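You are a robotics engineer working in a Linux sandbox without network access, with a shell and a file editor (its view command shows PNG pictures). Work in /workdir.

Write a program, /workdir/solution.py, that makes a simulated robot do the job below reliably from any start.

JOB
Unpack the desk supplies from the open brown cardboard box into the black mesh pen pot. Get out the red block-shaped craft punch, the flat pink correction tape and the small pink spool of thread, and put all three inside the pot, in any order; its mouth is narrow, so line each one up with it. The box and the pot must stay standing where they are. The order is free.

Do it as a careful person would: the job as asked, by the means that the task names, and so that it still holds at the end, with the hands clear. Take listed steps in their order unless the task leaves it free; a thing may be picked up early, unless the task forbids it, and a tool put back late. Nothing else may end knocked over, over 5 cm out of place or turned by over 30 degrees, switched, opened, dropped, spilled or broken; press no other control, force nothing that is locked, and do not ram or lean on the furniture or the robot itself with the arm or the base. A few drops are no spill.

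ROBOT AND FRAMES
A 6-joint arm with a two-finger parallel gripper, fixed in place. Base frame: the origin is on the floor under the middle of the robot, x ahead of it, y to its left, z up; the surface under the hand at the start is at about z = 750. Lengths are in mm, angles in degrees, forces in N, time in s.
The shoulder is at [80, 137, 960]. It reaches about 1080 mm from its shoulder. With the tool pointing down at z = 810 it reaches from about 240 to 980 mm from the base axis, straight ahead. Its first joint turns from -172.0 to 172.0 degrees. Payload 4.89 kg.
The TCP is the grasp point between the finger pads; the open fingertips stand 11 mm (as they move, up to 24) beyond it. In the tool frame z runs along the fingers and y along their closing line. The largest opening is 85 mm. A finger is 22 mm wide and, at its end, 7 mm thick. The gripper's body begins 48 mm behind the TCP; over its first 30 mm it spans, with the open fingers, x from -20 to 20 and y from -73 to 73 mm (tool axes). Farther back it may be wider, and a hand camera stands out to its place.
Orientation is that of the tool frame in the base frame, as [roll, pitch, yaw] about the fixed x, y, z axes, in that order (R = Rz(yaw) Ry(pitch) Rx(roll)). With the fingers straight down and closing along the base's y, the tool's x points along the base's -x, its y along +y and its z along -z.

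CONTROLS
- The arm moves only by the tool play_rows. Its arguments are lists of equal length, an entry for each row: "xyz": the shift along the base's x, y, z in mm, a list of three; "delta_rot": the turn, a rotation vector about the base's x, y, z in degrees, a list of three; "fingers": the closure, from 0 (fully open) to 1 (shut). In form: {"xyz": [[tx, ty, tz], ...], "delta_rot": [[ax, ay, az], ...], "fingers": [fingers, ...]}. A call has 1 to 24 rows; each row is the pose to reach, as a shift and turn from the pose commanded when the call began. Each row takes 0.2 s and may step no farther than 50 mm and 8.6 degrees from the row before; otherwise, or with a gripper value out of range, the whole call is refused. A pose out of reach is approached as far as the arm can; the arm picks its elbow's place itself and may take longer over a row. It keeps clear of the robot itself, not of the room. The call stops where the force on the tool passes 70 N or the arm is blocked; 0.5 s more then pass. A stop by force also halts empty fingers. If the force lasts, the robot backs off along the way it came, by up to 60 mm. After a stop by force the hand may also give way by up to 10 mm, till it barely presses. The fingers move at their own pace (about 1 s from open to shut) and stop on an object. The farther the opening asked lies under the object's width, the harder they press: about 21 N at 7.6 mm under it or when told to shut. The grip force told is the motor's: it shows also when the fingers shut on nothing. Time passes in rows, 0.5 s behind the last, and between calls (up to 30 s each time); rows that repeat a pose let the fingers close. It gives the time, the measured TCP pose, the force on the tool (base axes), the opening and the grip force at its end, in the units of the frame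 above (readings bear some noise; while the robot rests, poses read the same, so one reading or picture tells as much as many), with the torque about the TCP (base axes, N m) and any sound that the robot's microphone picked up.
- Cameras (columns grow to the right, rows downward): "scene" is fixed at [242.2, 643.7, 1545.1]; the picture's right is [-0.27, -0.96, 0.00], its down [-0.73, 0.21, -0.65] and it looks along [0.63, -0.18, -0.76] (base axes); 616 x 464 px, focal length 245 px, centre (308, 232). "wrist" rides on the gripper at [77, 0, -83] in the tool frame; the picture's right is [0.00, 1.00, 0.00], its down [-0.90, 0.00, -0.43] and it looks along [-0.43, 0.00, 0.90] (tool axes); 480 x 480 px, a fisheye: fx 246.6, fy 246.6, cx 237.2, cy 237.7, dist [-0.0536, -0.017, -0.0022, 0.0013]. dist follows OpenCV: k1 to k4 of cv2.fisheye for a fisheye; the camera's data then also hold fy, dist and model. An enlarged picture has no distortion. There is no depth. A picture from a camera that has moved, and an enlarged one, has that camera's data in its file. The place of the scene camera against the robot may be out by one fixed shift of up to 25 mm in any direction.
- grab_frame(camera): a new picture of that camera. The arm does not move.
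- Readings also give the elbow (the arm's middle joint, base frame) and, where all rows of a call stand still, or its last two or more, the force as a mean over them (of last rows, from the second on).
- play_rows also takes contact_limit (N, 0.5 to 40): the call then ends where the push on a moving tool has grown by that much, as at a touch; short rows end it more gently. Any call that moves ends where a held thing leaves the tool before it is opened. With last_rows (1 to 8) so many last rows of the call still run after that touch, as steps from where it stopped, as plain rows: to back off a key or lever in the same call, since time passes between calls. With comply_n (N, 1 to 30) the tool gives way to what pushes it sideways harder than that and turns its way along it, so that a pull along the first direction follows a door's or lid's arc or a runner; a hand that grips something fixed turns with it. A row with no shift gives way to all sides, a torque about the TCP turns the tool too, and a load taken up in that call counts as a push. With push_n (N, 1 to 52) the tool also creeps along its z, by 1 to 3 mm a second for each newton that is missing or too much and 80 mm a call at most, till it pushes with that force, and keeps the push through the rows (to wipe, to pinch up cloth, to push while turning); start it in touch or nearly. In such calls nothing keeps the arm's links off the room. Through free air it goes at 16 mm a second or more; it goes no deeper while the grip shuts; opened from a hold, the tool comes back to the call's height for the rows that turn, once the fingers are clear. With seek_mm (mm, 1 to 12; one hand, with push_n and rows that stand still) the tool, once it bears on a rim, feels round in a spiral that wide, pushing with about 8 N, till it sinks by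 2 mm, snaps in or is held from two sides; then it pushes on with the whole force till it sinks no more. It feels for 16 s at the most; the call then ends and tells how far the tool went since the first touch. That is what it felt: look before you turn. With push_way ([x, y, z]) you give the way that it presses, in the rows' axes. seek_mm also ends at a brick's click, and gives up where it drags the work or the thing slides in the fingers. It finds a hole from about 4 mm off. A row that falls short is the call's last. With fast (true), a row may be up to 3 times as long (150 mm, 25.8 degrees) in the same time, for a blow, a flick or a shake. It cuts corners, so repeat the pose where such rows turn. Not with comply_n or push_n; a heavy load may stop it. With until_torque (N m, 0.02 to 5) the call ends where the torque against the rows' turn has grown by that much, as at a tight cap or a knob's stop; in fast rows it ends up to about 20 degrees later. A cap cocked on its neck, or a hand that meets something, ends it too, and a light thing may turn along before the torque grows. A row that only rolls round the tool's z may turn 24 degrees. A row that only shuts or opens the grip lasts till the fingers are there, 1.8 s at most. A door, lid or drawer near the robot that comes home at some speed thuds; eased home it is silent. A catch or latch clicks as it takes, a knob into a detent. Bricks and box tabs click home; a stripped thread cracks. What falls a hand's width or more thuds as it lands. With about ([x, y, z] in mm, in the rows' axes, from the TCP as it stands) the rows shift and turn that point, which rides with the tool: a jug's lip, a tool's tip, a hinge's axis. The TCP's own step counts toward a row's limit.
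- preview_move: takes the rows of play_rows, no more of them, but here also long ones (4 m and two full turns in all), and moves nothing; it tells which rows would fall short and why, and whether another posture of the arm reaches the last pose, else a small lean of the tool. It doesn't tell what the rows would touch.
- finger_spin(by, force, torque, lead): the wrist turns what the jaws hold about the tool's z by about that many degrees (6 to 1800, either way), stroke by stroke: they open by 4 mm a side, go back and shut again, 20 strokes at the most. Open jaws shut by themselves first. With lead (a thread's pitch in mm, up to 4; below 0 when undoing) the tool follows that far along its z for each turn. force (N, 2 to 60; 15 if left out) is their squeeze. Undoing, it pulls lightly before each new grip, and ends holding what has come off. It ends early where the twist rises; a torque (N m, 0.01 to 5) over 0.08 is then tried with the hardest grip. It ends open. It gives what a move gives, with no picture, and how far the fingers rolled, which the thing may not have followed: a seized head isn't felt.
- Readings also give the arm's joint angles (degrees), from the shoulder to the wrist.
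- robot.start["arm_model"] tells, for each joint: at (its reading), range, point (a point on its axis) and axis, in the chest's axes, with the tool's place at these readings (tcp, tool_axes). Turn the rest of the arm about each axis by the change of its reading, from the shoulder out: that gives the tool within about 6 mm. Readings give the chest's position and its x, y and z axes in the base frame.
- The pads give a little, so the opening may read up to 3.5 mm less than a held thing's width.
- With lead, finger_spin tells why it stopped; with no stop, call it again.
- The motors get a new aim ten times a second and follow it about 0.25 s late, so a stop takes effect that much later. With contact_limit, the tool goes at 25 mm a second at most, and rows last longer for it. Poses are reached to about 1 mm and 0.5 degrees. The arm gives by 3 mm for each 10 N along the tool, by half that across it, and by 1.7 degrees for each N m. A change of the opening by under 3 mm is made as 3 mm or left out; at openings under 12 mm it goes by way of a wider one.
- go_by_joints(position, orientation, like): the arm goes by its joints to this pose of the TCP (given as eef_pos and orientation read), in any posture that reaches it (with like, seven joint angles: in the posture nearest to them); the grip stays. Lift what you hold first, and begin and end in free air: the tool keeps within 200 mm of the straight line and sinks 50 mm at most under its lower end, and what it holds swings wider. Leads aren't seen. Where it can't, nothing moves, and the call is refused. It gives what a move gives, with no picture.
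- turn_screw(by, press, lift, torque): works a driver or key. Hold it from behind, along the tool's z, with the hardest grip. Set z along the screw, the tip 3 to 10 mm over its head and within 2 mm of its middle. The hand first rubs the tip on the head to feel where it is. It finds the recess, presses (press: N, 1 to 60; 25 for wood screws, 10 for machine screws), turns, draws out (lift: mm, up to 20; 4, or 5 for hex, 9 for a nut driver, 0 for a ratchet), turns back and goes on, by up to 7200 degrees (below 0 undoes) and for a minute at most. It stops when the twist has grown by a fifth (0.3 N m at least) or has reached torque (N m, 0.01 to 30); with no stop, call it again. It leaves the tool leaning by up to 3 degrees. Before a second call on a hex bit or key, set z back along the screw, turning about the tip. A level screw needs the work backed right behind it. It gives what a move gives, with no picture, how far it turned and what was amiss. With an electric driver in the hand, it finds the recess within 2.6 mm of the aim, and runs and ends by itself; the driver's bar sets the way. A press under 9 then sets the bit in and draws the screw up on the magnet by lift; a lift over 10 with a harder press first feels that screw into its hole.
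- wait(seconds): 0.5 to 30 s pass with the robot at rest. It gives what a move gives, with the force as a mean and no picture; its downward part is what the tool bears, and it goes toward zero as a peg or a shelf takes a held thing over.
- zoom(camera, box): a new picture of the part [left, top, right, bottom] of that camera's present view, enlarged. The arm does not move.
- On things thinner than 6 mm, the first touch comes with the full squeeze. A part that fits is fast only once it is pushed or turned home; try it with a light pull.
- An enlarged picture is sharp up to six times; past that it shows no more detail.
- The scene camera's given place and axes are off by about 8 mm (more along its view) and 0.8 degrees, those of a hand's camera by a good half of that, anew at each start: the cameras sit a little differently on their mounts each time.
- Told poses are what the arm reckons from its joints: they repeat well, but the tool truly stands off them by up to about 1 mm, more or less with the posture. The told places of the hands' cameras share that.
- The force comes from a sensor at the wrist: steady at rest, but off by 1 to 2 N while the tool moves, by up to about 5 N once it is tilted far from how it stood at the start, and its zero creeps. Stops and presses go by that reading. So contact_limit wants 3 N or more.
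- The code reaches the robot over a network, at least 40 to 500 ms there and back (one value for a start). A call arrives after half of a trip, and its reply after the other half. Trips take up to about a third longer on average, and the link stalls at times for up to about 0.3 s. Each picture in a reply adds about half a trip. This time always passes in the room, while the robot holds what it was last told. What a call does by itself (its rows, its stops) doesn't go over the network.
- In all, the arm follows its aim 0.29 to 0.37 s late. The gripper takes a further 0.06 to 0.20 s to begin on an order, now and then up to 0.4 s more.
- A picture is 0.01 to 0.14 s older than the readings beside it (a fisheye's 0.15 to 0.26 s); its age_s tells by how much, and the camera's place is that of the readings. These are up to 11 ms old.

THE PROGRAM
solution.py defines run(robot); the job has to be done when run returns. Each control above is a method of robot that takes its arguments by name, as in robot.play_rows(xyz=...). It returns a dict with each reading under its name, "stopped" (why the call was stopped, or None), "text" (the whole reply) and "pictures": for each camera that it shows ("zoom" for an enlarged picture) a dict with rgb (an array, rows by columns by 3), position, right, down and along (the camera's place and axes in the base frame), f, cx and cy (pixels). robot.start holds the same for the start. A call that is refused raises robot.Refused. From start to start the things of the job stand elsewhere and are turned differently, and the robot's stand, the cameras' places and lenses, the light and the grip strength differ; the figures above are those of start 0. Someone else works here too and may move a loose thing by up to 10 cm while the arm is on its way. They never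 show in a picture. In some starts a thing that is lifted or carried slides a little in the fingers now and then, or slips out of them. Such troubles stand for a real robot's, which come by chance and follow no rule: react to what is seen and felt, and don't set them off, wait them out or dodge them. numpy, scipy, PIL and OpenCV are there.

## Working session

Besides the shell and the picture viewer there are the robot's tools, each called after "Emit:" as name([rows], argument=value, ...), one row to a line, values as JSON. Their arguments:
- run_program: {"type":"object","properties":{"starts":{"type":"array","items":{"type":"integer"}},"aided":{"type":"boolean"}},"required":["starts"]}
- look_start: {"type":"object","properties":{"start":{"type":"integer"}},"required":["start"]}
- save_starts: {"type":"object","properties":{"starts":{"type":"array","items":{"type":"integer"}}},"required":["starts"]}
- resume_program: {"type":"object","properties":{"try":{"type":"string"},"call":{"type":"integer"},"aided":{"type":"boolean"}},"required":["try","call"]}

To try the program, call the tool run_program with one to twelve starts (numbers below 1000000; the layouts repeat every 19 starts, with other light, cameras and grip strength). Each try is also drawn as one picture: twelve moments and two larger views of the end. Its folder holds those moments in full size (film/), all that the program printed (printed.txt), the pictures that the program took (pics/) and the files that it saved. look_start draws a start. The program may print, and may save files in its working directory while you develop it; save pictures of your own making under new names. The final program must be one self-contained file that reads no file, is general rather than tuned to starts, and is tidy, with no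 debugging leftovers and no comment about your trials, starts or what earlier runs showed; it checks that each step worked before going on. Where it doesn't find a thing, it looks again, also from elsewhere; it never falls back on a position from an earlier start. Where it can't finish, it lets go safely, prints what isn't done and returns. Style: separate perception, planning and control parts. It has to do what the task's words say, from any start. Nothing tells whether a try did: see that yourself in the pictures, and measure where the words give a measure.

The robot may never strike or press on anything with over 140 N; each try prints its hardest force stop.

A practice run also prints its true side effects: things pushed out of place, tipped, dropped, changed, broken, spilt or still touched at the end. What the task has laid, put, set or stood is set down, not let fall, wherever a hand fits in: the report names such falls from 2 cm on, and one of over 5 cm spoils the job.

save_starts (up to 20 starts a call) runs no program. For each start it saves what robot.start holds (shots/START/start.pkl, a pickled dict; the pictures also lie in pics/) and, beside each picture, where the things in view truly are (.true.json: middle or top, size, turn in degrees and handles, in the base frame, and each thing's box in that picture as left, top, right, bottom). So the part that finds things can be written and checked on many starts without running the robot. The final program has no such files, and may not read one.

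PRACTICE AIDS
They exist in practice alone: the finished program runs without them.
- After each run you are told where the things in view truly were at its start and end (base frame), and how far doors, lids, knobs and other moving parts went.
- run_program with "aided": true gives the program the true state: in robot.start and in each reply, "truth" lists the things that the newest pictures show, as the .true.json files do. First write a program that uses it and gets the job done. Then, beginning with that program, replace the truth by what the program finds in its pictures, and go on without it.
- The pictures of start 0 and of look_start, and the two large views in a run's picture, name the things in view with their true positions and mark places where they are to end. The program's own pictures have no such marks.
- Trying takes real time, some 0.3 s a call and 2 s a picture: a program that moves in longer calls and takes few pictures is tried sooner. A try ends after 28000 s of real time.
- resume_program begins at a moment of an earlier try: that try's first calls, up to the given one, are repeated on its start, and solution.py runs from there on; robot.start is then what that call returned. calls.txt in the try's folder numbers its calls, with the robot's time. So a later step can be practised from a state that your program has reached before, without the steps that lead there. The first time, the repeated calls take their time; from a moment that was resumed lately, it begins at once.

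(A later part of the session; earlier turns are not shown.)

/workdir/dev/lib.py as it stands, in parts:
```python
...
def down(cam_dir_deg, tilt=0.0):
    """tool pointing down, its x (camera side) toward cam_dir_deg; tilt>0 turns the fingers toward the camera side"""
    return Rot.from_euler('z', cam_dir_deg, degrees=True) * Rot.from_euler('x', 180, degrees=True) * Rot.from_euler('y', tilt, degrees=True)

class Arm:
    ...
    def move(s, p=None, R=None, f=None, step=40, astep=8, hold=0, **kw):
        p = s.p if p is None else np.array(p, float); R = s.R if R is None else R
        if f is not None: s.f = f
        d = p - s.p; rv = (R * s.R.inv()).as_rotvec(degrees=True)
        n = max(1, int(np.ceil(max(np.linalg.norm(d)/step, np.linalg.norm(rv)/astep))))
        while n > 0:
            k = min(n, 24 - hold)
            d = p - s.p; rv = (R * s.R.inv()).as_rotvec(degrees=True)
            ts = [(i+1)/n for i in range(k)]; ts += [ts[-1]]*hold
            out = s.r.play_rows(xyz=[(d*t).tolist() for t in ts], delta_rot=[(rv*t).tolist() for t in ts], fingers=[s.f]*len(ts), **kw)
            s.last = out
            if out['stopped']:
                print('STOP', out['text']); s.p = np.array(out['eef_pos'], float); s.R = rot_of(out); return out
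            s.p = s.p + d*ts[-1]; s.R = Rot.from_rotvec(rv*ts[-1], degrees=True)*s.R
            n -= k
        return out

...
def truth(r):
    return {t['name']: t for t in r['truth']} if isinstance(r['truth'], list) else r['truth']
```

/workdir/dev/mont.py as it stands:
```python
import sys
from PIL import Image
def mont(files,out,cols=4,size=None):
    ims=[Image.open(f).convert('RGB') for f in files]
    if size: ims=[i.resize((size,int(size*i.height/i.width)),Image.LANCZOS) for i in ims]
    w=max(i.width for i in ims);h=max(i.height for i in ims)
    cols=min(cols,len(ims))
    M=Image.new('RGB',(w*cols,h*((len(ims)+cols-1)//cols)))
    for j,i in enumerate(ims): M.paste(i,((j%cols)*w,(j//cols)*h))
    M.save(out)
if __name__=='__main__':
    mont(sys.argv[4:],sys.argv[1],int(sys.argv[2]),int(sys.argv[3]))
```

View /tmp/a.png

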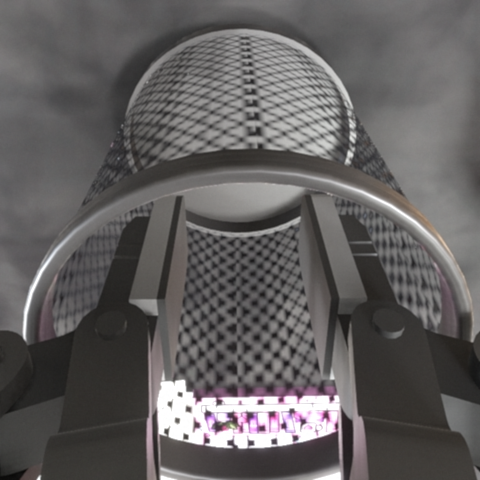

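```bash
cd /workdir; cat > dev/e4.py <<'EOF'
def F(w): return float(np.clip(1-w/85.,0,1))
def show(robot,names=('correction tape','craft punch','thread spool','pen pot')):
    g=robot.zoom(camera='wrist',box=[130,150,350,370]); T=truth(g)
    for n in names:
        if n in T: print('   ',n,{k:v for k,v in T[n].items() if k not in('name','box')})
    return T
def pick(robot,a,xy,tipz,yaw,w,tilt=0):
    R=down(yaw,tilt); z=R.apply([0,0,1])
    p=np.array([*xy,tipz])-z*23
    a.move([p[0],p[1],930],R,f=F(w+14))
    a.move(p+[0,0,30],step=20)
    o=a.move(p,step=5,contact_limit=4)
    o=a.move(f=1,hold=2); print('grip',o['grip_width'],o['gripper_force'],o['contact_force'],o['eef_pos'])
    o=a.move([p[0],p[1],930],step=20,hold=2); print('lift',o['grip_width'],o['contact_force'])
    show(robot)
    return o['grip_width']
def place(robot,a,xy,yaw,w,z=833):
    a.move([*xy,930],down(yaw))
    a.move([*xy,905])
    o=a.move([*xy,z],step=4,contact_limit=3); print('down',o['eef_pos'],o['contact_force'],o['grip_width'])
    show(robot)
    o=a.move(f=F(w+5),hold=4); print('open',o['text'])
    show(robot)
    a.move([*xy,900],step=10)
    show(robot)
    a.move([*xy,930])
def run(robot):
    a = Arm(robot)
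    c=np.array([661,-82.])
    a.move([640,150,930],down(180))
    w=pick(robot,a,(640,111),756,113,36)
    place(robot,a,c,180,w)
    w=pick(robot,a,(640,200),768,180,34,tilt=-8)
    place(robot,a,c,180,w)
    w=pick(robot,a,(640,285),786,180,28)
    place(robot,a,c,180,w)
EOF
cat dev/lib.py dev/e4.py > solution.py
```

```text
(no output)
```

Emit:
run_program(starts=[2], aided=true)

```text
start 2: the program ran to its end; ended at 72 s after 46 calls; force stops 0; side effects: none; picture: runs/005_start2/film.png
truly, at the start (base frame, mm): correction tape middle [640.0, 110.0, 760.0], turned -90.0 degrees; pen pot middle [661.0, -82.0, 799.0], turned 42.0 degrees; craft punch middle [640.0, 200.0, 765.0], turned -90.0 degrees; thread spool middle [640.0, 285.0, 774.0], turned -90.0 degrees; sachets stock box middle [640.0, 200.0, 808.0], turned 0.0 degrees; punch button middle [638.0, 200.0, 785.0], slid to -0.0 (shut 0.0, open 6.0)
truly, at the end (base frame, mm): correction tape middle [577.0, 113.0, 760.0], turned -92.0 degrees; pen pot middle [661.0, -82.0, 799.0], turned 42.0 degrees; craft punch middle [641.0, 199.0, 765.0], turned -90.0 degrees; thread spool middle [661.0, -82.0, 775.0], turned -90.0 degrees; review notepad middle [879.0, -52.0, 752.0], turned -89.0 degrees; chilli sticker sheet middle [889.0, -170.0, 750.0], its own corners [[798.0, -110.0, 750.0], [801.0, -233.0, 751.0], [980.0, -230.0, 750.0], [977.0, -106.0, 750.0]], 100% lying open; bead bracelet middle [860.0, 76.0, 755.0], turned -90.0 degrees; sachets stock box middle [640.0, 200.0, 808.0], turned 0.0 degrees; punch button middle [639.0, 199.0, 784.0], slid to -0.0 (shut 0.0, open 6.0); flower ruler middle [901.0, 24.0, 751.0], turned -89.0 degrees; tube cap middle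 [921.0, -225.0, 764.0], turned 87.0 degrees; eye patch sachet middle [870.0, -285.0, 754.0], turned -85.0 degrees; reading sticker middle [868.0, 144.0, 750.0], turned -90.0 degrees; bouquet sticker middle [926.0, 84.0, 750.0], turned -90.0 degrees; cushion sticker middle [985.0, -62.0, 750.0], turned -90.0 degrees; dark rose sticker middle [979.0, -15.0, 750.0], turned -90.0 degrees
truly, parts that move: punch button slides from 0 (shut) to 6 (open) mm: -0 at the start, -0 to -0 on the way, -0 at the end
767.0]}
    craft punch {'centre': [641.0, 199.0, 765.0], 'size': [34.0, 50.0, 25.0], 'yaw': -90.0, 'tilt': 0, 'foot_top_z': [753.0, 778.0]}
    thread spool {'centre': [640.0, 285.0, 895.0], 'size': [28.0, 28.0, 43.0], 'yaw': -90.0, 'tilt': 0, 'foot_top_z': [874.0, 917.0]}
    pen pot {'centre': [661.0, -82.0, 799.0], 'size': [80.0, 80.0, 98.0], 'yaw': 42.0, 'tilt': 0, 'foot_top_z': [750.0, 848.0]}
down [661.0, -82.4, 833.1] [0.2, 0.0, 0.2] 27.5
    correction tape {'centre': [577.0, 113.0, 760.0], 'size': [67.0, 45.0, 14.0], 'yaw': -92.0, 'tilt': 0, 'foot_top_z': [753.0, 767.0]}
    craft punch {'centre': [641.0, 199.0, 765.0], 'size': [34.0, 50.0, 25.0], 'yaw': -90.0, 'tilt': 0, 'foot_top_z': [753.0, 778.0]}
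    thread spool {'centre': [661.0, -82.0, 799.0], 'size': [28.0, 28.0, 43.0], 'yaw': -90.0, 'tilt': 0, 'foot_top_z': [777.0, 820.0]}
    pen pot {'centre': [661.0, -82.0, 799.0], 'size': [80.0, 80.0, 98.0], 'yaw': 42.0, 'tilt': 0, 'foot_top_z': [750.0, 848.0]}
open t: 69.2
eef_pos: [661.0, -82.4, 833.2]
orientation: [-179.9, -0.1, -179.8]
contact_force: [0.0, 0.2, 0.4]
mean force: [0.04, 0.13, 0.34]
torque: [-0.01, 0.0, 0.02]
grip_width: 32.5
gripper_force: 0.1
joint angles: [-20.5, 27.9, 0.0, 103.7, 131.5, 90.1, -20.7]
elbow: [249.1, -62.9, 1335.9]
joints allow a turn about the tool's z of: [190.0, -150.0]
chest position: [-0.1, 0.0, 960.2]
chest axes: [[1.0, 0.0, 0.0], [0.0, 1.0, 0.0], [0.0, 0.0, 1.0]]
    correction tape {'centre': [577.0, 113.0, 760.0], 'size': [67.0, 45.0, 14.0], 'yaw': -92.0, 'tilt': 0, 'foot_top_z': [753.0, 767.0]}
    craft punch {'centre': [641.0, 199.0, 765.0], 'size': [34.0, 50.0, 25.0], 'yaw': -90.0, 'tilt': 0, 'foot_top_z': [753.0, 778.0]}
    thread spool {'centre': [661.0, -82.0, 775.0], 'size': [28.0, 28.0, 43.0], 'yaw': -90.0, 'tilt': 0, 'foot_top_z': [754.0, 797.0]}
    pen pot {'centre': [661.0, -82.0, 799.0], 'size': [80.0, 80.0, 98.0], 'yaw': 42.0, 'tilt': 0, 'foot_top_z': [750.0, 848.0]}
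    correction tape {'centre': [577.0, 113.0, 760.0], 'size': [67.0, 45.0, 14.0], 'yaw': -92.0, 'tilt': 0, 'foot_top_z': [753.0, 767.0]}
    craft punch {'centre': [641.0, 199.0, 765.0], 'size': [34.0, 50.0, 25.0], 'yaw': -90.0, 'tilt': 0, 'foot_top_z': [753.0, 778.0]}
    thread spool {'centre': [661.0, -82.0, 775.0], 'size': [28.0, 28.0, 43.0], 'yaw': -90.0, 'tilt': 0, 'foot_top_z': [754.0, 797.0]}
    pen pot {'centre': [661.0, -82.0, 799.0], 'size': [80.0, 80.0, 98.0], 'yaw': 42.0, 'tilt': 0, 'foot_top_z': [750.0, 848.0]}
```

```bash
cd /workdir; grep -v -e "^joint" -e "^chest" -e "^elbow" -e "pen pot" runs/005_start2/printed.txt | cut -c1-170 | head -70; python3 dev/mont.py /tmp/a.png 4 0 $(ls runs/005_start2/pics/*zoom.png)
```

```text
grip 0.0 10.9 [0.2, 0.0, 0.2] [640.2, 111.0, 778.3]
lift 0.0 [-0.3, 0.6, -0.4]
    correction tape {'centre': [577.0, 113.0, 760.0], 'size': [67.0, 45.0, 14.0], 'yaw': -92.0, 'tilt': 0, 'foot_top_z': [753.0, 767.0]}
    craft punch {'centre': [640.0, 200.0, 765.0], 'size': [34.0, 50.0, 25.0], 'yaw': -90.0, 'tilt': 0, 'foot_top_z': [753.0, 778.0]}
    thread spool {'centre': [640.0, 285.0, 774.0], 'size': [28.0, 28.0, 43.0], 'yaw': -90.0, 'tilt': 0, 'foot_top_z': [753.0, 796.0]}
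down [661.0, -82.2, 832.9] [-0.1, 0.1, 0.0] 0.0
    correction tape {'centre': [577.0, 113.0, 760.0], 'size': [67.0, 45.0, 14.0], 'yaw': -92.0, 'tilt': 0, 'foot_top_z': [753.0, 767.0]}
    craft punch {'centre': [640.0, 200.0, 765.0], 'size': [34.0, 50.0, 25.0], 'yaw': -90.0, 'tilt': 0, 'foot_top_z': [753.0, 778.0]}
    thread spool {'centre': [640.0, 285.0, 774.0], 'size': [28.0, 28.0, 43.0], 'yaw': -90.0, 'tilt': 0, 'foot_top_z': [753.0, 796.0]}
open t: 23.2
eef_pos: [661.0, -82.2, 832.9]
orientation: [179.9, -0.2, -179.9]
contact_force: [0.0, 0.3, 0.1]
mean force: [-0.07, 0.23, 0.13]
torque: [-0.04, 0.01, 0.0]
grip_width: 6.1
gripper_force: 0.1
    correction tape {'centre': [577.0, 113.0, 760.0], 'size': [67.0, 45.0, 14.0], 'yaw': -92.0, 'tilt': 0, 'foot_top_z': [753.0, 767.0]}
    craft punch {'centre': [640.0, 200.0, 765.0], 'size': [34.0, 50.0, 25.0], 'yaw': -90.0, 'tilt': 0, 'foot_top_z': [753.0, 778.0]}
    thread spool {'centre': [640.0, 285.0, 774.0], 'size': [28.0, 28.0, 43.0], 'yaw': -90.0, 'tilt': 0, 'foot_top_z': [753.0, 796.0]}
    correction tape {'centre': [577.0, 113.0, 760.0], 'size': [67.0, 45.0, 14.0], 'yaw': -92.0, 'tilt': 0, 'foot_top_z': [753.0, 767.0]}
    craft punch {'centre': [640.0, 200.0, 765.0], 'size': [34.0, 50.0, 25.0], 'yaw': -90.0, 'tilt': 0, 'foot_top_z': [753.0, 778.0]}
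    thread spool {'centre': [640.0, 285.0, 774.0], 'size': [28.0, 28.0, 43.0], 'yaw': -90.0, 'tilt': 0, 'foot_top_z': [753.0, 796.0]}
grip 33.9 21.5 [-0.1, 0.4, 2.8] [636.4, 200.2, 791.4]
STOP t: 36.0
eef_pos: [636.4, 199.9, 930.1]
orientation: [179.7, 7.9, 179.9]
contact_force: [0.1, -0.1, -0.3]
mean force: [-0.21, -0.04, 0.2]
torque: [0.03, 0.02, 0.0]
grip_width: 0.0
gripper_force: 1.2
heard: thud
stopped in row 9: the held thing left the tool; the commanded pose is now the measured one
lift 0.0 [0.1, -0.1, -0.3]
    correction tape {'centre': [577.0, 113.0, 760.0], 'size': [67.0, 45.0, 14.0], 'yaw': -92.0, 'tilt': 0, 'foot_top_z': [753.0, 767.0]}
    craft punch {'centre': [641.0, 199.0, 765.0], 'size': [34.0, 50.0, 25.0], 'yaw': -90.0, 'tilt': 0, 'foot_top_z': [753.0, 778.0]}
    thread spool {'centre': [640.0, 285.0, 774.0], 'size': [28.0, 28.0, 43.0], 'yaw': -90.0, 'tilt': 0, 'foot_top_z': [753.0, 796.0]}
down [660.8, -82.3, 832.8] [0.1, 0.0, 0.2] 0.0
    correction tape {'centre': [577.0, 113.0, 760.0], 'size': [67.0, 45.0, 14.0], 'yaw': -92.0, 'tilt': 0, 'foot_top_z': [753.0, 767.0]}
    craft punch {'centre': [641.0, 199.0, 765.0], 'size': [34.0, 50.0, 25.0], 'yaw': -90.0, 'tilt': 0, 'foot_top_z': [753.0, 778.0]}
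    thread spool {'centre': [640.0, 285.0, 774.0], 'size': [28.0, 28.0, 43.0], 'yaw': -90.0, 'tilt': 0, 'foot_top_z': [753.0, 796.0]}
open t: 45.6
eef_pos: [660.7, -82.3, 832.9]
orientation: [-179.9, -0.1, -179.8]
contact_force: [0.1, 0.0, 0.3]
mean force: [0.06, 0.05, 0.28]
torque: [0.0, 0.01, 0.02]
grip_width: 6.1
gripper_force: 0.1
    correction tape {'centre': [577.0, 113.0, 760.0], 'size': [67.0, 45.0, 14.0], 'yaw': -92.0, 'tilt': 0, 'foot_top_z': [753.0, 767.0]}
    craft punch {'centre': [641.0, 199.0, 765.0], 'size': [34.0, 50.0, 25.0], 'yaw': -90.0, 'tilt': 0, 'foot_top_z': [753.0, 778.0]}
    thread spool {'centre': [640.0, 285.0, 774.0], 'size': [28.0, 28.0, 43.0], 'yaw': -90.0, 'tilt': 0, 'foot_top_z': [753.0, 796.0]}
    correction tape {'centre': [577.0, 113.0, 760.0], 'size': [67.0, 45.0, 14.0], 'yaw': -92.0, 'tilt': 0, 'foot_top_z': [753.0, 767.0]}
    craft punch {'centre': [641.0, 199.0, 765.0], 'size': [34.0, 50.0, 25.0], 'yaw': -90.0, 'tilt': 0, 'foot_top_z': [753.0, 778.0]}
    thread spool {'centre': [640.0, 285.0, 774.0], 'size': [28.0, 28.0, 43.0], 'yaw': -90.0, 'tilt': 0, 'foot_top_z': [753.0, 796.0]}
grip 27.5 21.4 [0.2, 0.2, 0.3] [640.1, 285.2, 809.1]
lift 27.5 [0.1, 0.0, -0.8]
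    correction tape {'centre': [577.0, 113.0, 760.0], 'size': [67.0, 45.0, 14.0], 'yaw': -92.0, 'tilt': 0, 'foot_top_z': [753.0, 767.0]}
    craft punch {'centre': [641.0, 199.0, 765.0], 'size': [34.0, 50.0, 25.0], 'yaw': -90.0, 'tilt': 0, 'foot_top_z': [753.0, 778.0]}
    thread spool {'centre': [640.0, 285.0, 895.0], 'size': [28.0, 28.0, 43.0], 'yaw': -90.0, 'tilt': 0, 'foot_top_z': [874.0, 917.0]}
down [661.0, -82.4, 833.1] [0.2, 0.0, 0.2] 27.5
    correction tape {'centre': [577.0, 113.0, 760.0], 'size': [67.0, 45.0, 14.0], 'yaw': -92.0, 'tilt': 0, 'foot_top_z': [753.0, 767.0]}
    craft punch {'centre': [641.0, 199.0, 765.0], 'size': [34.0, 50.0, 25.0], 'yaw': -90.0, 'tilt': 0, 'foot_top_z': [753.0, 778.0]}
    thread spool {'centre': [661.0, -82.0, 799.0], 'size': [28.0, 28.0, 43.0], 'yaw': -90.0, 'tilt': 0, 'foot_top_z': [777.0, 820.0]}
open t: 69.2
eef_pos: [661.0, -82.4, 833.2]
orientation: [-179.9, -0.1, -179.8]
contact_force: [0.0, 0.2, 0.4]
mean force: [0.04, 0.13, 0.34]
```

View /tmp/a.png

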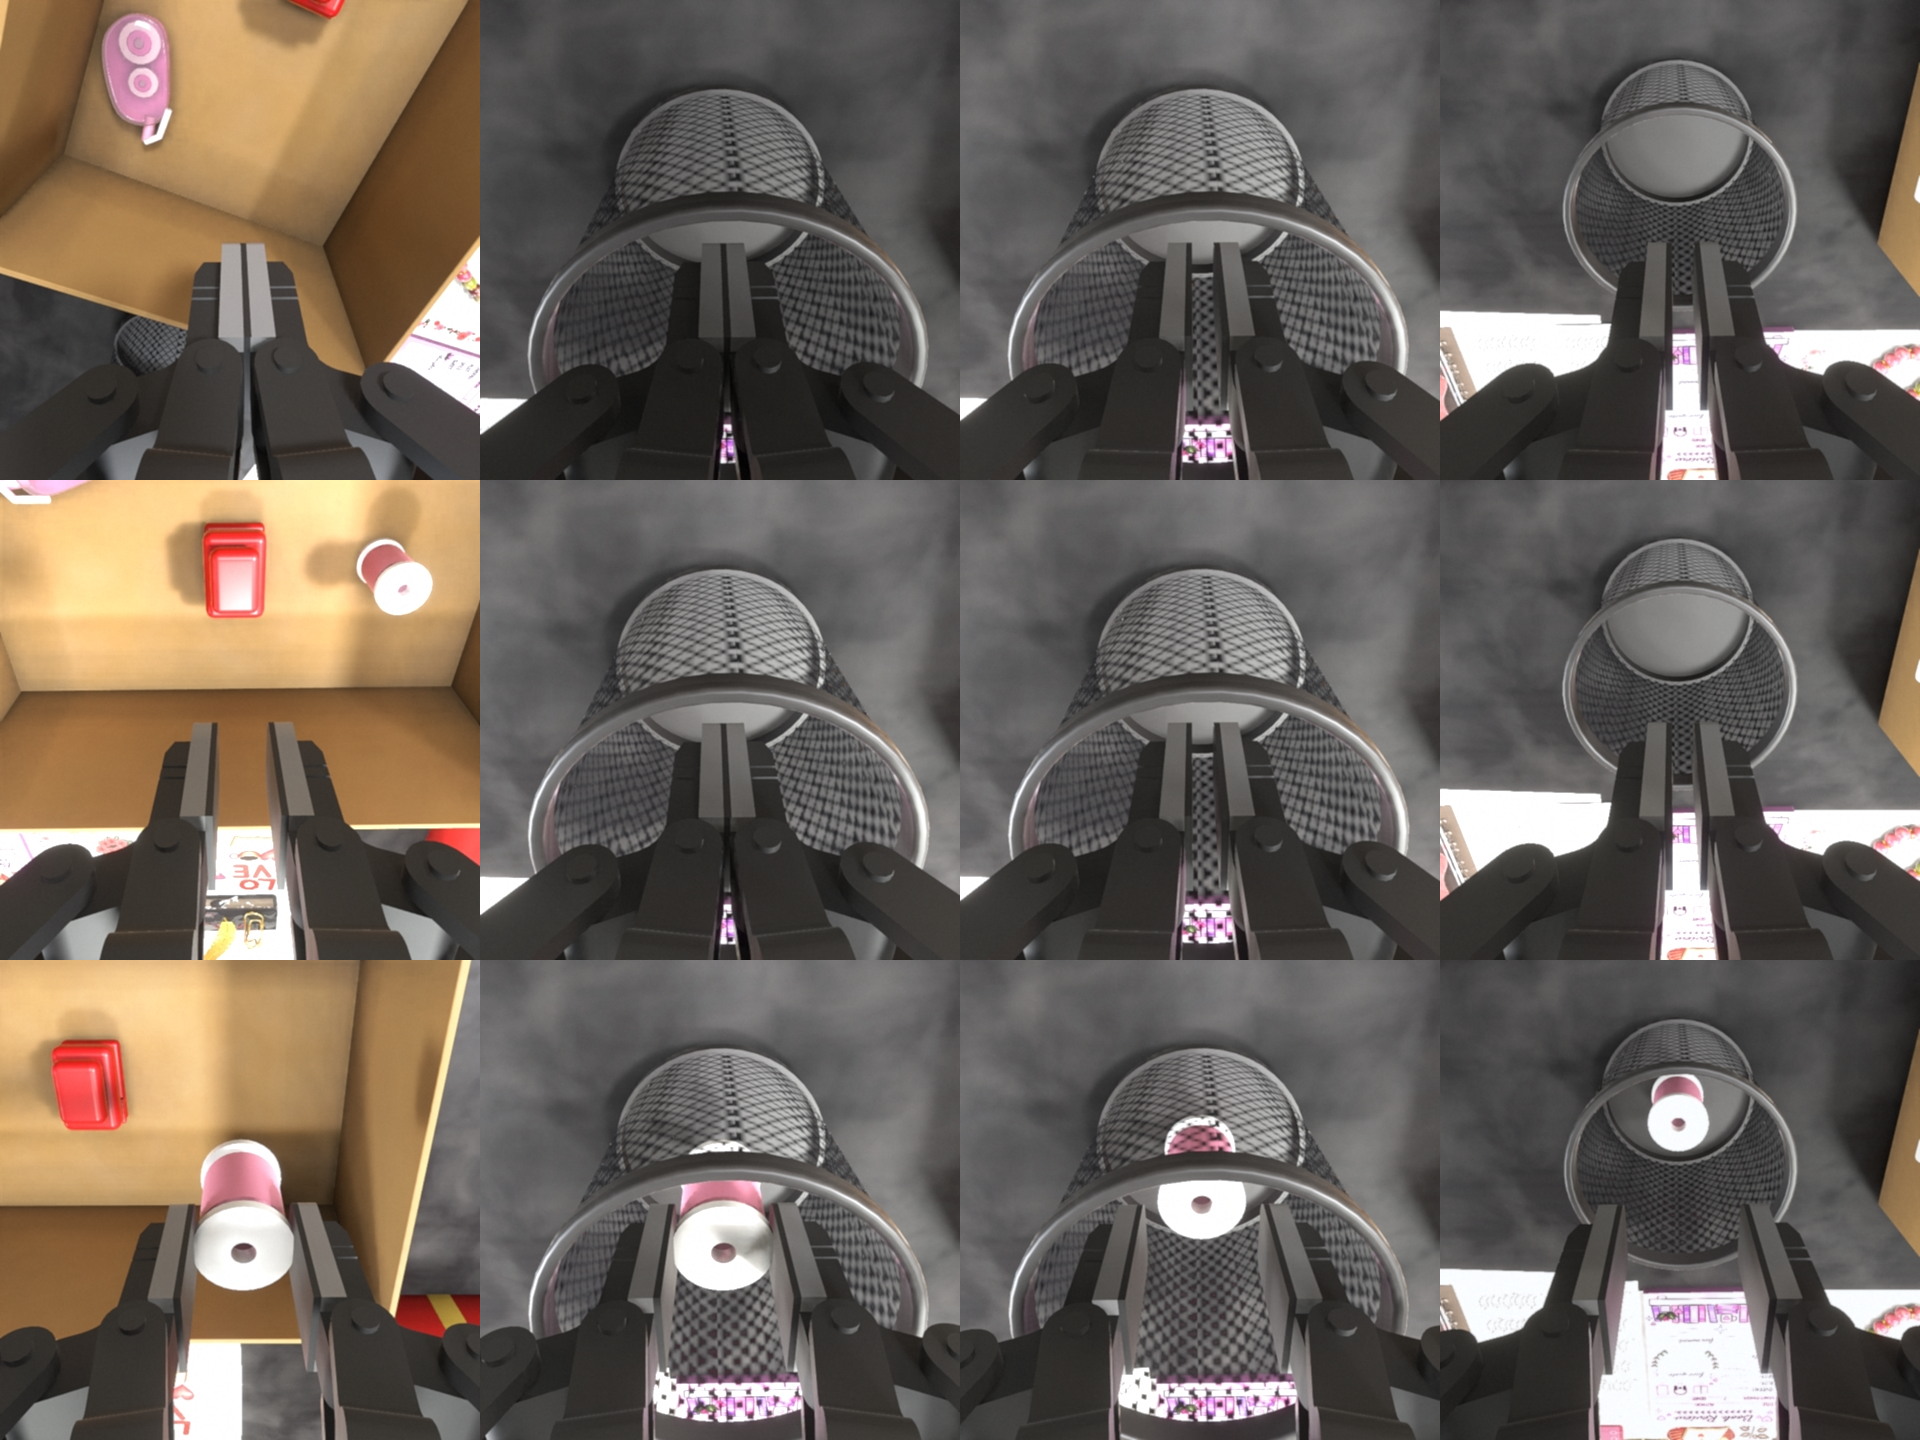

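```bash
cd /workdir; cat > dev/e4.py <<'EOF'
def F(w): return float(np.clip(1-w/85.,0,1))
def show(robot,names=('correction tape','craft punch','thread spool','pen pot')):
    g=robot.zoom(camera='wrist',box=[130,150,350,370]); T=truth(g)
    print('   ',' | '.join(f"{n[:8]} {T[n]['centre']} y{T[n]['yaw']} t{T[n]['tilt']} {T[n]['foot_top_z']}" for n in names if n in T))
    return T
def pick(robot,a,name,xy,dz,dyaw,w,tilt=0):
  for k in range(3):
    a.move([*xy,930],down(180),f=F(w+14))
    t=truth(robot.grab_frame(camera='wrist'))[name]
    xy=t['centre'][:2]
    R=down(t['yaw']+270+dyaw,tilt); z=R.apply([0,0,1])
    p=np.array([*xy,t['foot_top_z'][0]+dz])-z*23
    a.move([p[0],p[1],900],R,f=F(w+14))
    a.move(p+[0,0,30],step=20)
    o=a.move(p,step=5,contact_limit=4)
    o=a.move(f=1,hold=2); print(name,'grip',o['grip_width'],o['gripper_force'],o['contact_force'],o['eef_pos'])
    show(robot)
    o=a.move([p[0],p[1],930],step=20,hold=2); print('lift',o['grip_width'],o['contact_force'],o['mean force'])
    if o['grip_width']>10: break
  return o['grip_width']
def place(robot,a,xy,yaw,w,z=833):
    a.move([*xy,930],down(yaw))
    xy=show(robot)['pen pot']['centre'][:2]
    a.move([*xy,905])
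    o=a.move([*xy,z],step=4,contact_limit=3); print('down',o['eef_pos'],o['contact_force'],o['grip_width'])
    show(robot)
    o=a.move(f=F(w+4.5),hold=4); print('open',o['grip_width'],o.get('heard'))
    a.move([*xy,900],step=10)
    show(robot)
    a.move([*xy,930])
def run(robot):
    a = Arm(robot)
    T=truth(robot.start)
    c=T['pen pot']['centre'][:2]; b=np.array(T['craft punch']['centre'][:2])
    a.move([*b,930],down(180))
    w=pick(robot,a,'correction tape',b-[0,90],3,-67,36)
    place(robot,a,c,180,w)
    w=pick(robot,a,'craft punch',b,13,0,34)
    place(robot,a,c,180,w)
    w=pick(robot,a,'thread spool',b+[0,85],31,0,28)
    place(robot,a,c,180,w)
EOF
sed -i "s/print('STOP', out\['text'\])/print('STOP', out['stopped'], out['eef_pos'], out['contact_force'], out.get('heard'))/" dev/lib.py
cat dev/lib.py dev/e4.py > solution.py
```

```text
(no output)
```

Emit:
run_program(starts=[0,1], aided=true)

```text
start 0: the program ran to its end; ended at 71 s after 52 calls; force stops 0; side effects: none; picture: runs/006_start0/film.png
truly, at the start (base frame, mm): correction tape middle [640.0, 110.0, 760.0], turned -90.0 degrees; pen pot middle [730.0, -64.0, 799.0], turned -145.0 degrees; craft punch middle [640.0, 200.0, 765.0], turned -90.0 degrees; thread spool middle [640.0, 285.0, 774.0], turned -90.0 degrees; sachets stock box middle [640.0, 200.0, 808.0], turned 0.0 degrees; punch button middle [638.0, 200.0, 785.0], slid to -0.0 (shut 0.0, open 6.0); bead bracelet middle [860.0, 76.0, 755.0], turned -90.0 degrees; reading sticker middle [868.0, 144.0, 750.0], turned -90.0 degrees; blossom note pack middle [867.0, 219.0, 751.0], turned -90.0 degrees; review notepad middle [879.0, -52.0, 752.0], turned -89.0 degrees; flower ruler middle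 [901.0, 24.0, 751.0], turned -89.0 degrees
truly, at the end (base frame, mm): correction tape middle [728.0, -64.0, 771.0], turned 51.0 degrees; pen pot middle [731.0, -64.0, 799.0], turned -145.0 degrees; craft punch middle [733.0, -68.0, 801.0], turned -91.0 degrees; thread spool middle [738.0, -89.0, 845.0], turned -92.0 degrees; punch button middle [732.0, -72.0, 820.0], slid to -0.0 (shut 0.0, open 6.0); review notepad middle [879.0, -52.0, 752.0], turned -89.0 degrees; bead bracelet middle [860.0, 76.0, 755.0], turned -90.0 degrees; chilli sticker sheet middle [889.0, -170.0, 750.0], its own corners [[798.0, -110.0, 750.0], [801.0, -233.0, 751.0], [979.0, -230.0, 750.0], [977.0, -107.0, 750.0]], 100% lying open; flower ruler middle [901.0, 24.0, 751.0], turned -89.0 degrees; bouquet sticker middle [926.0, 84.0, 750.0], turned -90.0 degrees; reading sticker middle [868.0, 144.0, 750.0], turned -90.0 degrees; dark rose sticker middle [979.0, -15.0, 750.0], turned -90.0 degrees; cushion sticker middle [985.0, -62.0, 750.0], turned -90.0 degrees; sachets stock box middle [640.0, 200.0, 808.0], turned 0.0 degrees; eye patch sachet middle [870.0, -285.0, 754.0], turned -85.0 degrees; library card sticker middle [927.0, 139.0, 750.0], turned -90.0 degrees
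truly, parts that move: punch button slides from 0 (shut) to 6 (open) mm: -0 at the start, -0 to -0 on the way, -0 at the end
[753.0, 796.0] | pen pot [731.0, -64.0, 799.0] y-145.0 t0 [750.0, 848.0]
craft punch grip 34.0 20.7 [-1.1, 0.2, 0.0] [640.2, 200.2, 789.9]
    correcti [729.0, -64.0, 772.0] y51.0 t93 [741.0, 803.0] | craft pu [640.0, 200.0, 765.0] y-90.0 t0 [753.0, 778.0] | thread s [640.0, 285.0, 774.0] y-90.0 t0 [753.0, 796.0] | pen pot [731.0, -64.0, 799.0] y-145.0 t0 [750.0, 848.0]
lift 34.0 [0.1, 0.3, -0.9] [-0.09, 0.4, -0.6]
    correcti [729.0, -64.0, 772.0] y51.0 t93 [741.0, 803.0] | craft pu [730.0, -64.0, 906.0] y-90.0 t0 [894.0, 919.0] | thread s [640.0, 285.0, 774.0] y-90.0 t0 [753.0, 796.0] | pen pot [731.0, -64.0, 799.0] y-145.0 t0 [750.0, 848.0]
down [731.0, -64.4, 833.6] [-0.5, 0.3, -0.5] 34.0
    correcti [729.0, -64.0, 772.0] y51.0 t93 [741.0, 803.0] | craft pu [731.0, -64.0, 809.0] y-90.0 t0 [797.0, 822.0] | thread s [640.0, 285.0, 774.0] y-90.0 t0 [753.0, 796.0] | pen pot [731.0, -64.0, 799.0] y-145.0 t0 [750.0, 848.0]
open 39.2 None
    correcti [728.0, -64.0, 772.0] y51.0 t93 [740.0, 803.0] | craft pu [731.0, -66.0, 802.0] y-91.0 t9 [787.0, 817.0] | thread s [640.0, 285.0, 774.0] y-90.0 t0 [753.0, 796.0] | pen pot [731.0, -64.0, 799.0] y-145.0 t0 [750.0, 848.0]
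thread spool grip 27.6 21.0 [-0.3, 0.1, 0.6] [640.3, 285.0, 807.8]
    correcti [728.0, -64.0, 772.0] y51.0 t93 [740.0, 803.0] | craft pu [731.0, -66.0, 802.0] y-91.0 t9 [787.0, 817.0] | thread s [640.0, 285.0, 775.0] y-90.0 t0 [753.0, 796.0] | pen pot [731.0, -64.0, 799.0] y-145.0 t0 [750.0, 848.0]
lift 27.6 [-0.2, 0.1, -0.6] [-0.57, 0.41, -0.41]
    correcti [728.0, -64.0, 772.0] y51.0 t93 [740.0, 803.0] | craft pu [731.0, -66.0, 802.0] y-91.0 t9 [787.0, 817.0] | thread s [730.0, -64.0, 897.0] y-90.0 t0 [875.0, 919.0] | pen pot [731.0, -64.0, 799.0] y-145.0 t0 [750.0, 848.0]
STOP stopped in row 8: the force on the tool changed by as much as was asked; the commanded pose now lies on the row's line, as far along as the tool got [731.2, -64.3, 882.7] [0.1, 0.3, 0.9] None
down [731.2, -64.3, 882.7] [0.1, 0.3, 0.9] 27.6
    correcti [728.0, -64.0, 771.0] y51.0 t94 [739.0, 803.0] | craft pu [732.0, -68.0, 801.0] y-91.0 t7 [786.0, 816.0] | thread s [731.0, -64.0, 849.0] y-90.0 t0 [828.0, 871.0] | pen pot [731.0, -64.0, 799.0] y-145.0 t0 [750.0, 848.0]
open 32.4 None
    correcti [728.0, -64.0, 771.0] y51.0 t94 [739.0, 803.0] | craft pu [733.0, -68.0, 801.0] y-91.0 t10 [785.0, 818.0] | thread s [738.0, -89.0, 845.0] y-92.0 t15 [819.0, 870.0] | pen pot [731.0, -64.0, 799.0] y-145.0 t0 [750.0, 848.0]

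start 1: the program ran to its end; ended at 101 s after 52 calls; force stops 0; side effects: none; picture: runs/006_start1/film.png
truly, at the start (base frame, mm): correction tape middle [640.0, 110.0, 760.0], turned -90.0 degrees; pen pot middle [660.0, -354.0, 799.0], turned -150.0 degrees; craft punch middle [640.0, 200.0, 765.0], turned -90.0 degrees; thread spool middle [640.0, 285.0, 774.0], turned -90.0 degrees; sachets stock box middle [640.0, 200.0, 808.0], turned 0.0 degrees; punch button middle [638.0, 200.0, 785.0], slid to -0.0 (shut 0.0, open 6.0)
truly, at the end (base frame, mm): correction tape middle [661.0, -353.0, 772.0], turned -29.0 degrees; pen pot middle [662.0, -354.0, 799.0], turned -150.0 degrees; craft punch middle [656.0, -355.0, 802.0], turned -89.0 degrees; thread spool middle [660.0, -355.0, 849.0], turned -79.0 degrees; punch button middle [651.0, -356.0, 820.0], slid to -0.0 (shut 0.0, open 6.0); eye patch sachet middle [870.0, -285.0, 754.0], turned -85.0 degrees; face mask sachet middle [879.0, -375.0, 751.0], turned -88.0 degrees; chilli sticker sheet middle [889.0, -170.0, 750.0], its own corners [[798.0, -110.0, 750.0], [801.0, -233.0, 751.0], [979.0, -230.0, 750.0], [977.0, -107.0, 750.0]], 100% lying open; lip mask sachet middle [992.0, -285.0, 752.0], turned -89.0 degrees; towel bear middle [1024.0, -397.0, 772.0]; review notepad middle [879.0, -52.0, 752.0], turned -89.0 degrees; shower steamer middle [1046.0, -326.0, 760.0], turned -90.0 degrees
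truly, parts that move: punch button slides from 0 (shut) to 6 (open) mm: -0 at the start, -0 to -0 on the way, -0 at the end
0, 774.0] y-90.0 t0 [753.0, 796.0] | pen pot [662.0, -354.0, 799.0] y-150.0 t0 [750.0, 848.0]
craft punch grip 34.0 32.0 [0.4, 0.2, 1.1] [639.6, 200.8, 790.1]
    correcti [669.0, -361.0, 781.0] y-38.0 t91 [748.0, 815.0] | craft pu [640.0, 201.0, 765.0] y-90.0 t0 [753.0, 778.0] | thread s [640.0, 285.0, 774.0] y-90.0 t0 [753.0, 796.0] | pen pot [662.0, -354.0, 799.0] y-150.0 t0 [750.0, 848.0]
lift 34.0 [0.1, -0.2, -0.2] [0.05, -0.09, -0.04]
    correcti [669.0, -361.0, 781.0] y-38.0 t91 [748.0, 815.0] | craft pu [660.0, -354.0, 906.0] y-90.0 t0 [893.0, 918.0] | thread s [640.0, 285.0, 774.0] y-90.0 t0 [753.0, 796.0] | pen pot [662.0, -354.0, 799.0] y-150.0 t0 [750.0, 848.0]
down [661.8, -353.5, 833.4] [-0.1, -0.3, -0.7] 34.0
    correcti [662.0, -353.0, 772.0] y-29.0 t93 [741.0, 803.0] | craft pu [662.0, -354.0, 809.0] y-90.0 t0 [796.0, 821.0] | thread s [640.0, 285.0, 774.0] y-90.0 t0 [753.0, 796.0] | pen pot [662.0, -354.0, 799.0] y-150.0 t0 [750.0, 848.0]
open 38.9 None
    correcti [661.0, -353.0, 772.0] y-29.0 t93 [741.0, 803.0] | craft pu [657.0, -354.0, 802.0] y-89.0 t9 [785.0, 819.0] | thread s [640.0, 285.0, 774.0] y-90.0 t0 [753.0, 796.0] | pen pot [662.0, -354.0, 799.0] y-150.0 t0 [750.0, 848.0]
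thread spool grip 27.5 33.1 [0.1, -0.3, 0.7] [639.9, 285.7, 807.6]
    craft pu [657.0, -354.0, 802.0] y-89.0 t9 [785.0, 819.0] | thread s [640.0, 286.0, 775.0] y-90.0 t0 [753.0, 796.0] | pen pot [662.0, -354.0, 799.0] y-150.0 t0 [750.0, 848.0]
lift 27.5 [-0.5, 0.0, -0.4] [-0.12, -0.17, -0.24]
    correcti [661.0, -353.0, 772.0] y-29.0 t93 [741.0, 803.0] | craft pu [657.0, -354.0, 802.0] y-89.0 t9 [785.0, 819.0] | thread s [659.0, -354.0, 898.0] y-90.0 t0 [876.0, 919.0] | pen pot [662.0, -354.0, 799.0] y-150.0 t0 [750.0, 848.0]
STOP stopped in row 8: the force on the tool changed by as much as was asked; the commanded pose now lies on the row's line, as far along as the tool got [661.0, -353.2, 883.1] [0.5, 0.5, 1.8] None
down [661.0, -353.2, 883.1] [0.5, 0.5, 1.8] 27.5
    correcti [661.0, -353.0, 771.0] y-29.0 t93 [740.0, 803.0] | craft pu [656.0, -355.0, 801.0] y-89.0 t7 [786.0, 817.0] | thread s [661.0, -353.0, 850.0] y-90.0 t0 [828.0, 872.0] | pen pot [662.0, -354.0, 799.0] y-150.0 t0 [750.0, 848.0]
open 32.4 None
    correcti [661.0, -353.0, 772.0] y-29.0 t93 [740.0, 803.0] | craft pu [656.0, -355.0, 802.0] y-89.0 t7 [786.0, 817.0] | thread s [660.0, -355.0, 849.0] y-79.0 t7 [826.0, 872.0] | pen pot [662.0, -354.0, 799.0] y-150.0 t0 [750.0, 848.0]
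```

```bash
cd /workdir; for s in 0 1; do head -9 runs/006_start$s/printed.txt | cut -c1-200; done;  python3 dev/mont.py /tmp/a.png 4 0 $(ls runs/006_start0/pics/*zoom.png)
```

```text
correction tape grip 34.4 20.0 [-0.4, 0.2, -0.2] [639.6, 109.8, 778.9]
    correcti [639.0, 109.0, 760.0] y-90.0 t0 [753.0, 767.0] | craft pu [640.0, 200.0, 765.0] y-90.0 t0 [753.0, 778.0] | thread s [640.0, 285.0, 774.0] y-90.0 t0 [753.0, 796.0] | pen pot [730.0, -64.0,
lift 34.4 [-0.3, 0.5, -0.4] [-0.57, 0.4, -0.2]
    correcti [730.0, -65.0, 911.0] y-23.0 t0 [903.0, 918.0] | craft pu [640.0, 200.0, 765.0] y-90.0 t0 [753.0, 778.0] | thread s [640.0, 285.0, 774.0] y-90.0 t0 [753.0, 796.0] | pen pot [730.0, -64.0,
STOP stopped in row 11: the force on the tool changed by as much as was asked; the commanded pose now lies on the row's line, as far along as the tool got [729.8, -64.1, 869.4] [-0.3, 0.4, -0.4] None
down [729.8, -64.1, 869.4] [-0.3, 0.4, -0.4] 34.4
    correcti [730.0, -65.0, 851.0] y-23.0 t4 [841.0, 860.0] | craft pu [640.0, 200.0, 765.0] y-90.0 t0 [753.0, 778.0] | thread s [640.0, 285.0, 774.0] y-90.0 t0 [753.0, 796.0] | pen pot [730.0, -64.0,
open 38.4 None
    correcti [729.0, -64.0, 772.0] y51.0 t93 [741.0, 803.0] | craft pu [640.0, 200.0, 765.0] y-90.0 t0 [753.0, 778.0] | thread s [640.0, 285.0, 774.0] y-90.0 t0 [753.0, 796.0] | pen pot [731.0, -64.0,
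correction tape grip 34.3 33.0 [0.0, -0.1, 0.2] [640.5, 109.7, 779.1]
    correcti [640.0, 110.0, 760.0] y-90.0 t0 [753.0, 767.0] | craft pu [640.0, 200.0, 765.0] y-90.0 t0 [753.0, 778.0] | thread s [640.0, 285.0, 774.0] y-90.0 t0 [753.0, 796.0] | pen pot [660.0, -354.0
lift 34.3 [0.3, -0.1, -0.5] [-0.06, -0.09, -0.24]
    correcti [659.0, -355.0, 911.0] y-23.0 t0 [904.0, 918.0] | craft pu [640.0, 200.0, 765.0] y-90.0 t0 [753.0, 778.0] | thread s [640.0, 285.0, 774.0] y-90.0 t0 [753.0, 796.0] | pen pot [660.0, -354.
STOP stopped in row 11: the force on the tool changed by as much as was asked; the commanded pose now lies on the row's line, as far along as the tool got [660.7, -354.7, 870.0] [0.2, -0.4, -0.2] None
down [660.7, -354.7, 870.0] [0.2, -0.4, -0.2] 34.3
    correcti [660.0, -356.0, 851.0] y-23.0 t2 [843.0, 859.0] | craft pu [640.0, 200.0, 765.0] y-90.0 t0 [753.0, 778.0] | thread s [640.0, 285.0, 774.0] y-90.0 t0 [753.0, 796.0] | pen pot [660.0, -354.
open 39.2 None
    correcti [669.0, -361.0, 781.0] y-38.0 t91 [748.0, 815.0] | craft pu [640.0, 200.0, 765.0] y-90.0 t0 [753.0, 778.0] | thread s [640.0, 285.0, 774.0] y-90.0 t0 [753.0, 796.0] | pen pot [662.0, -354
```

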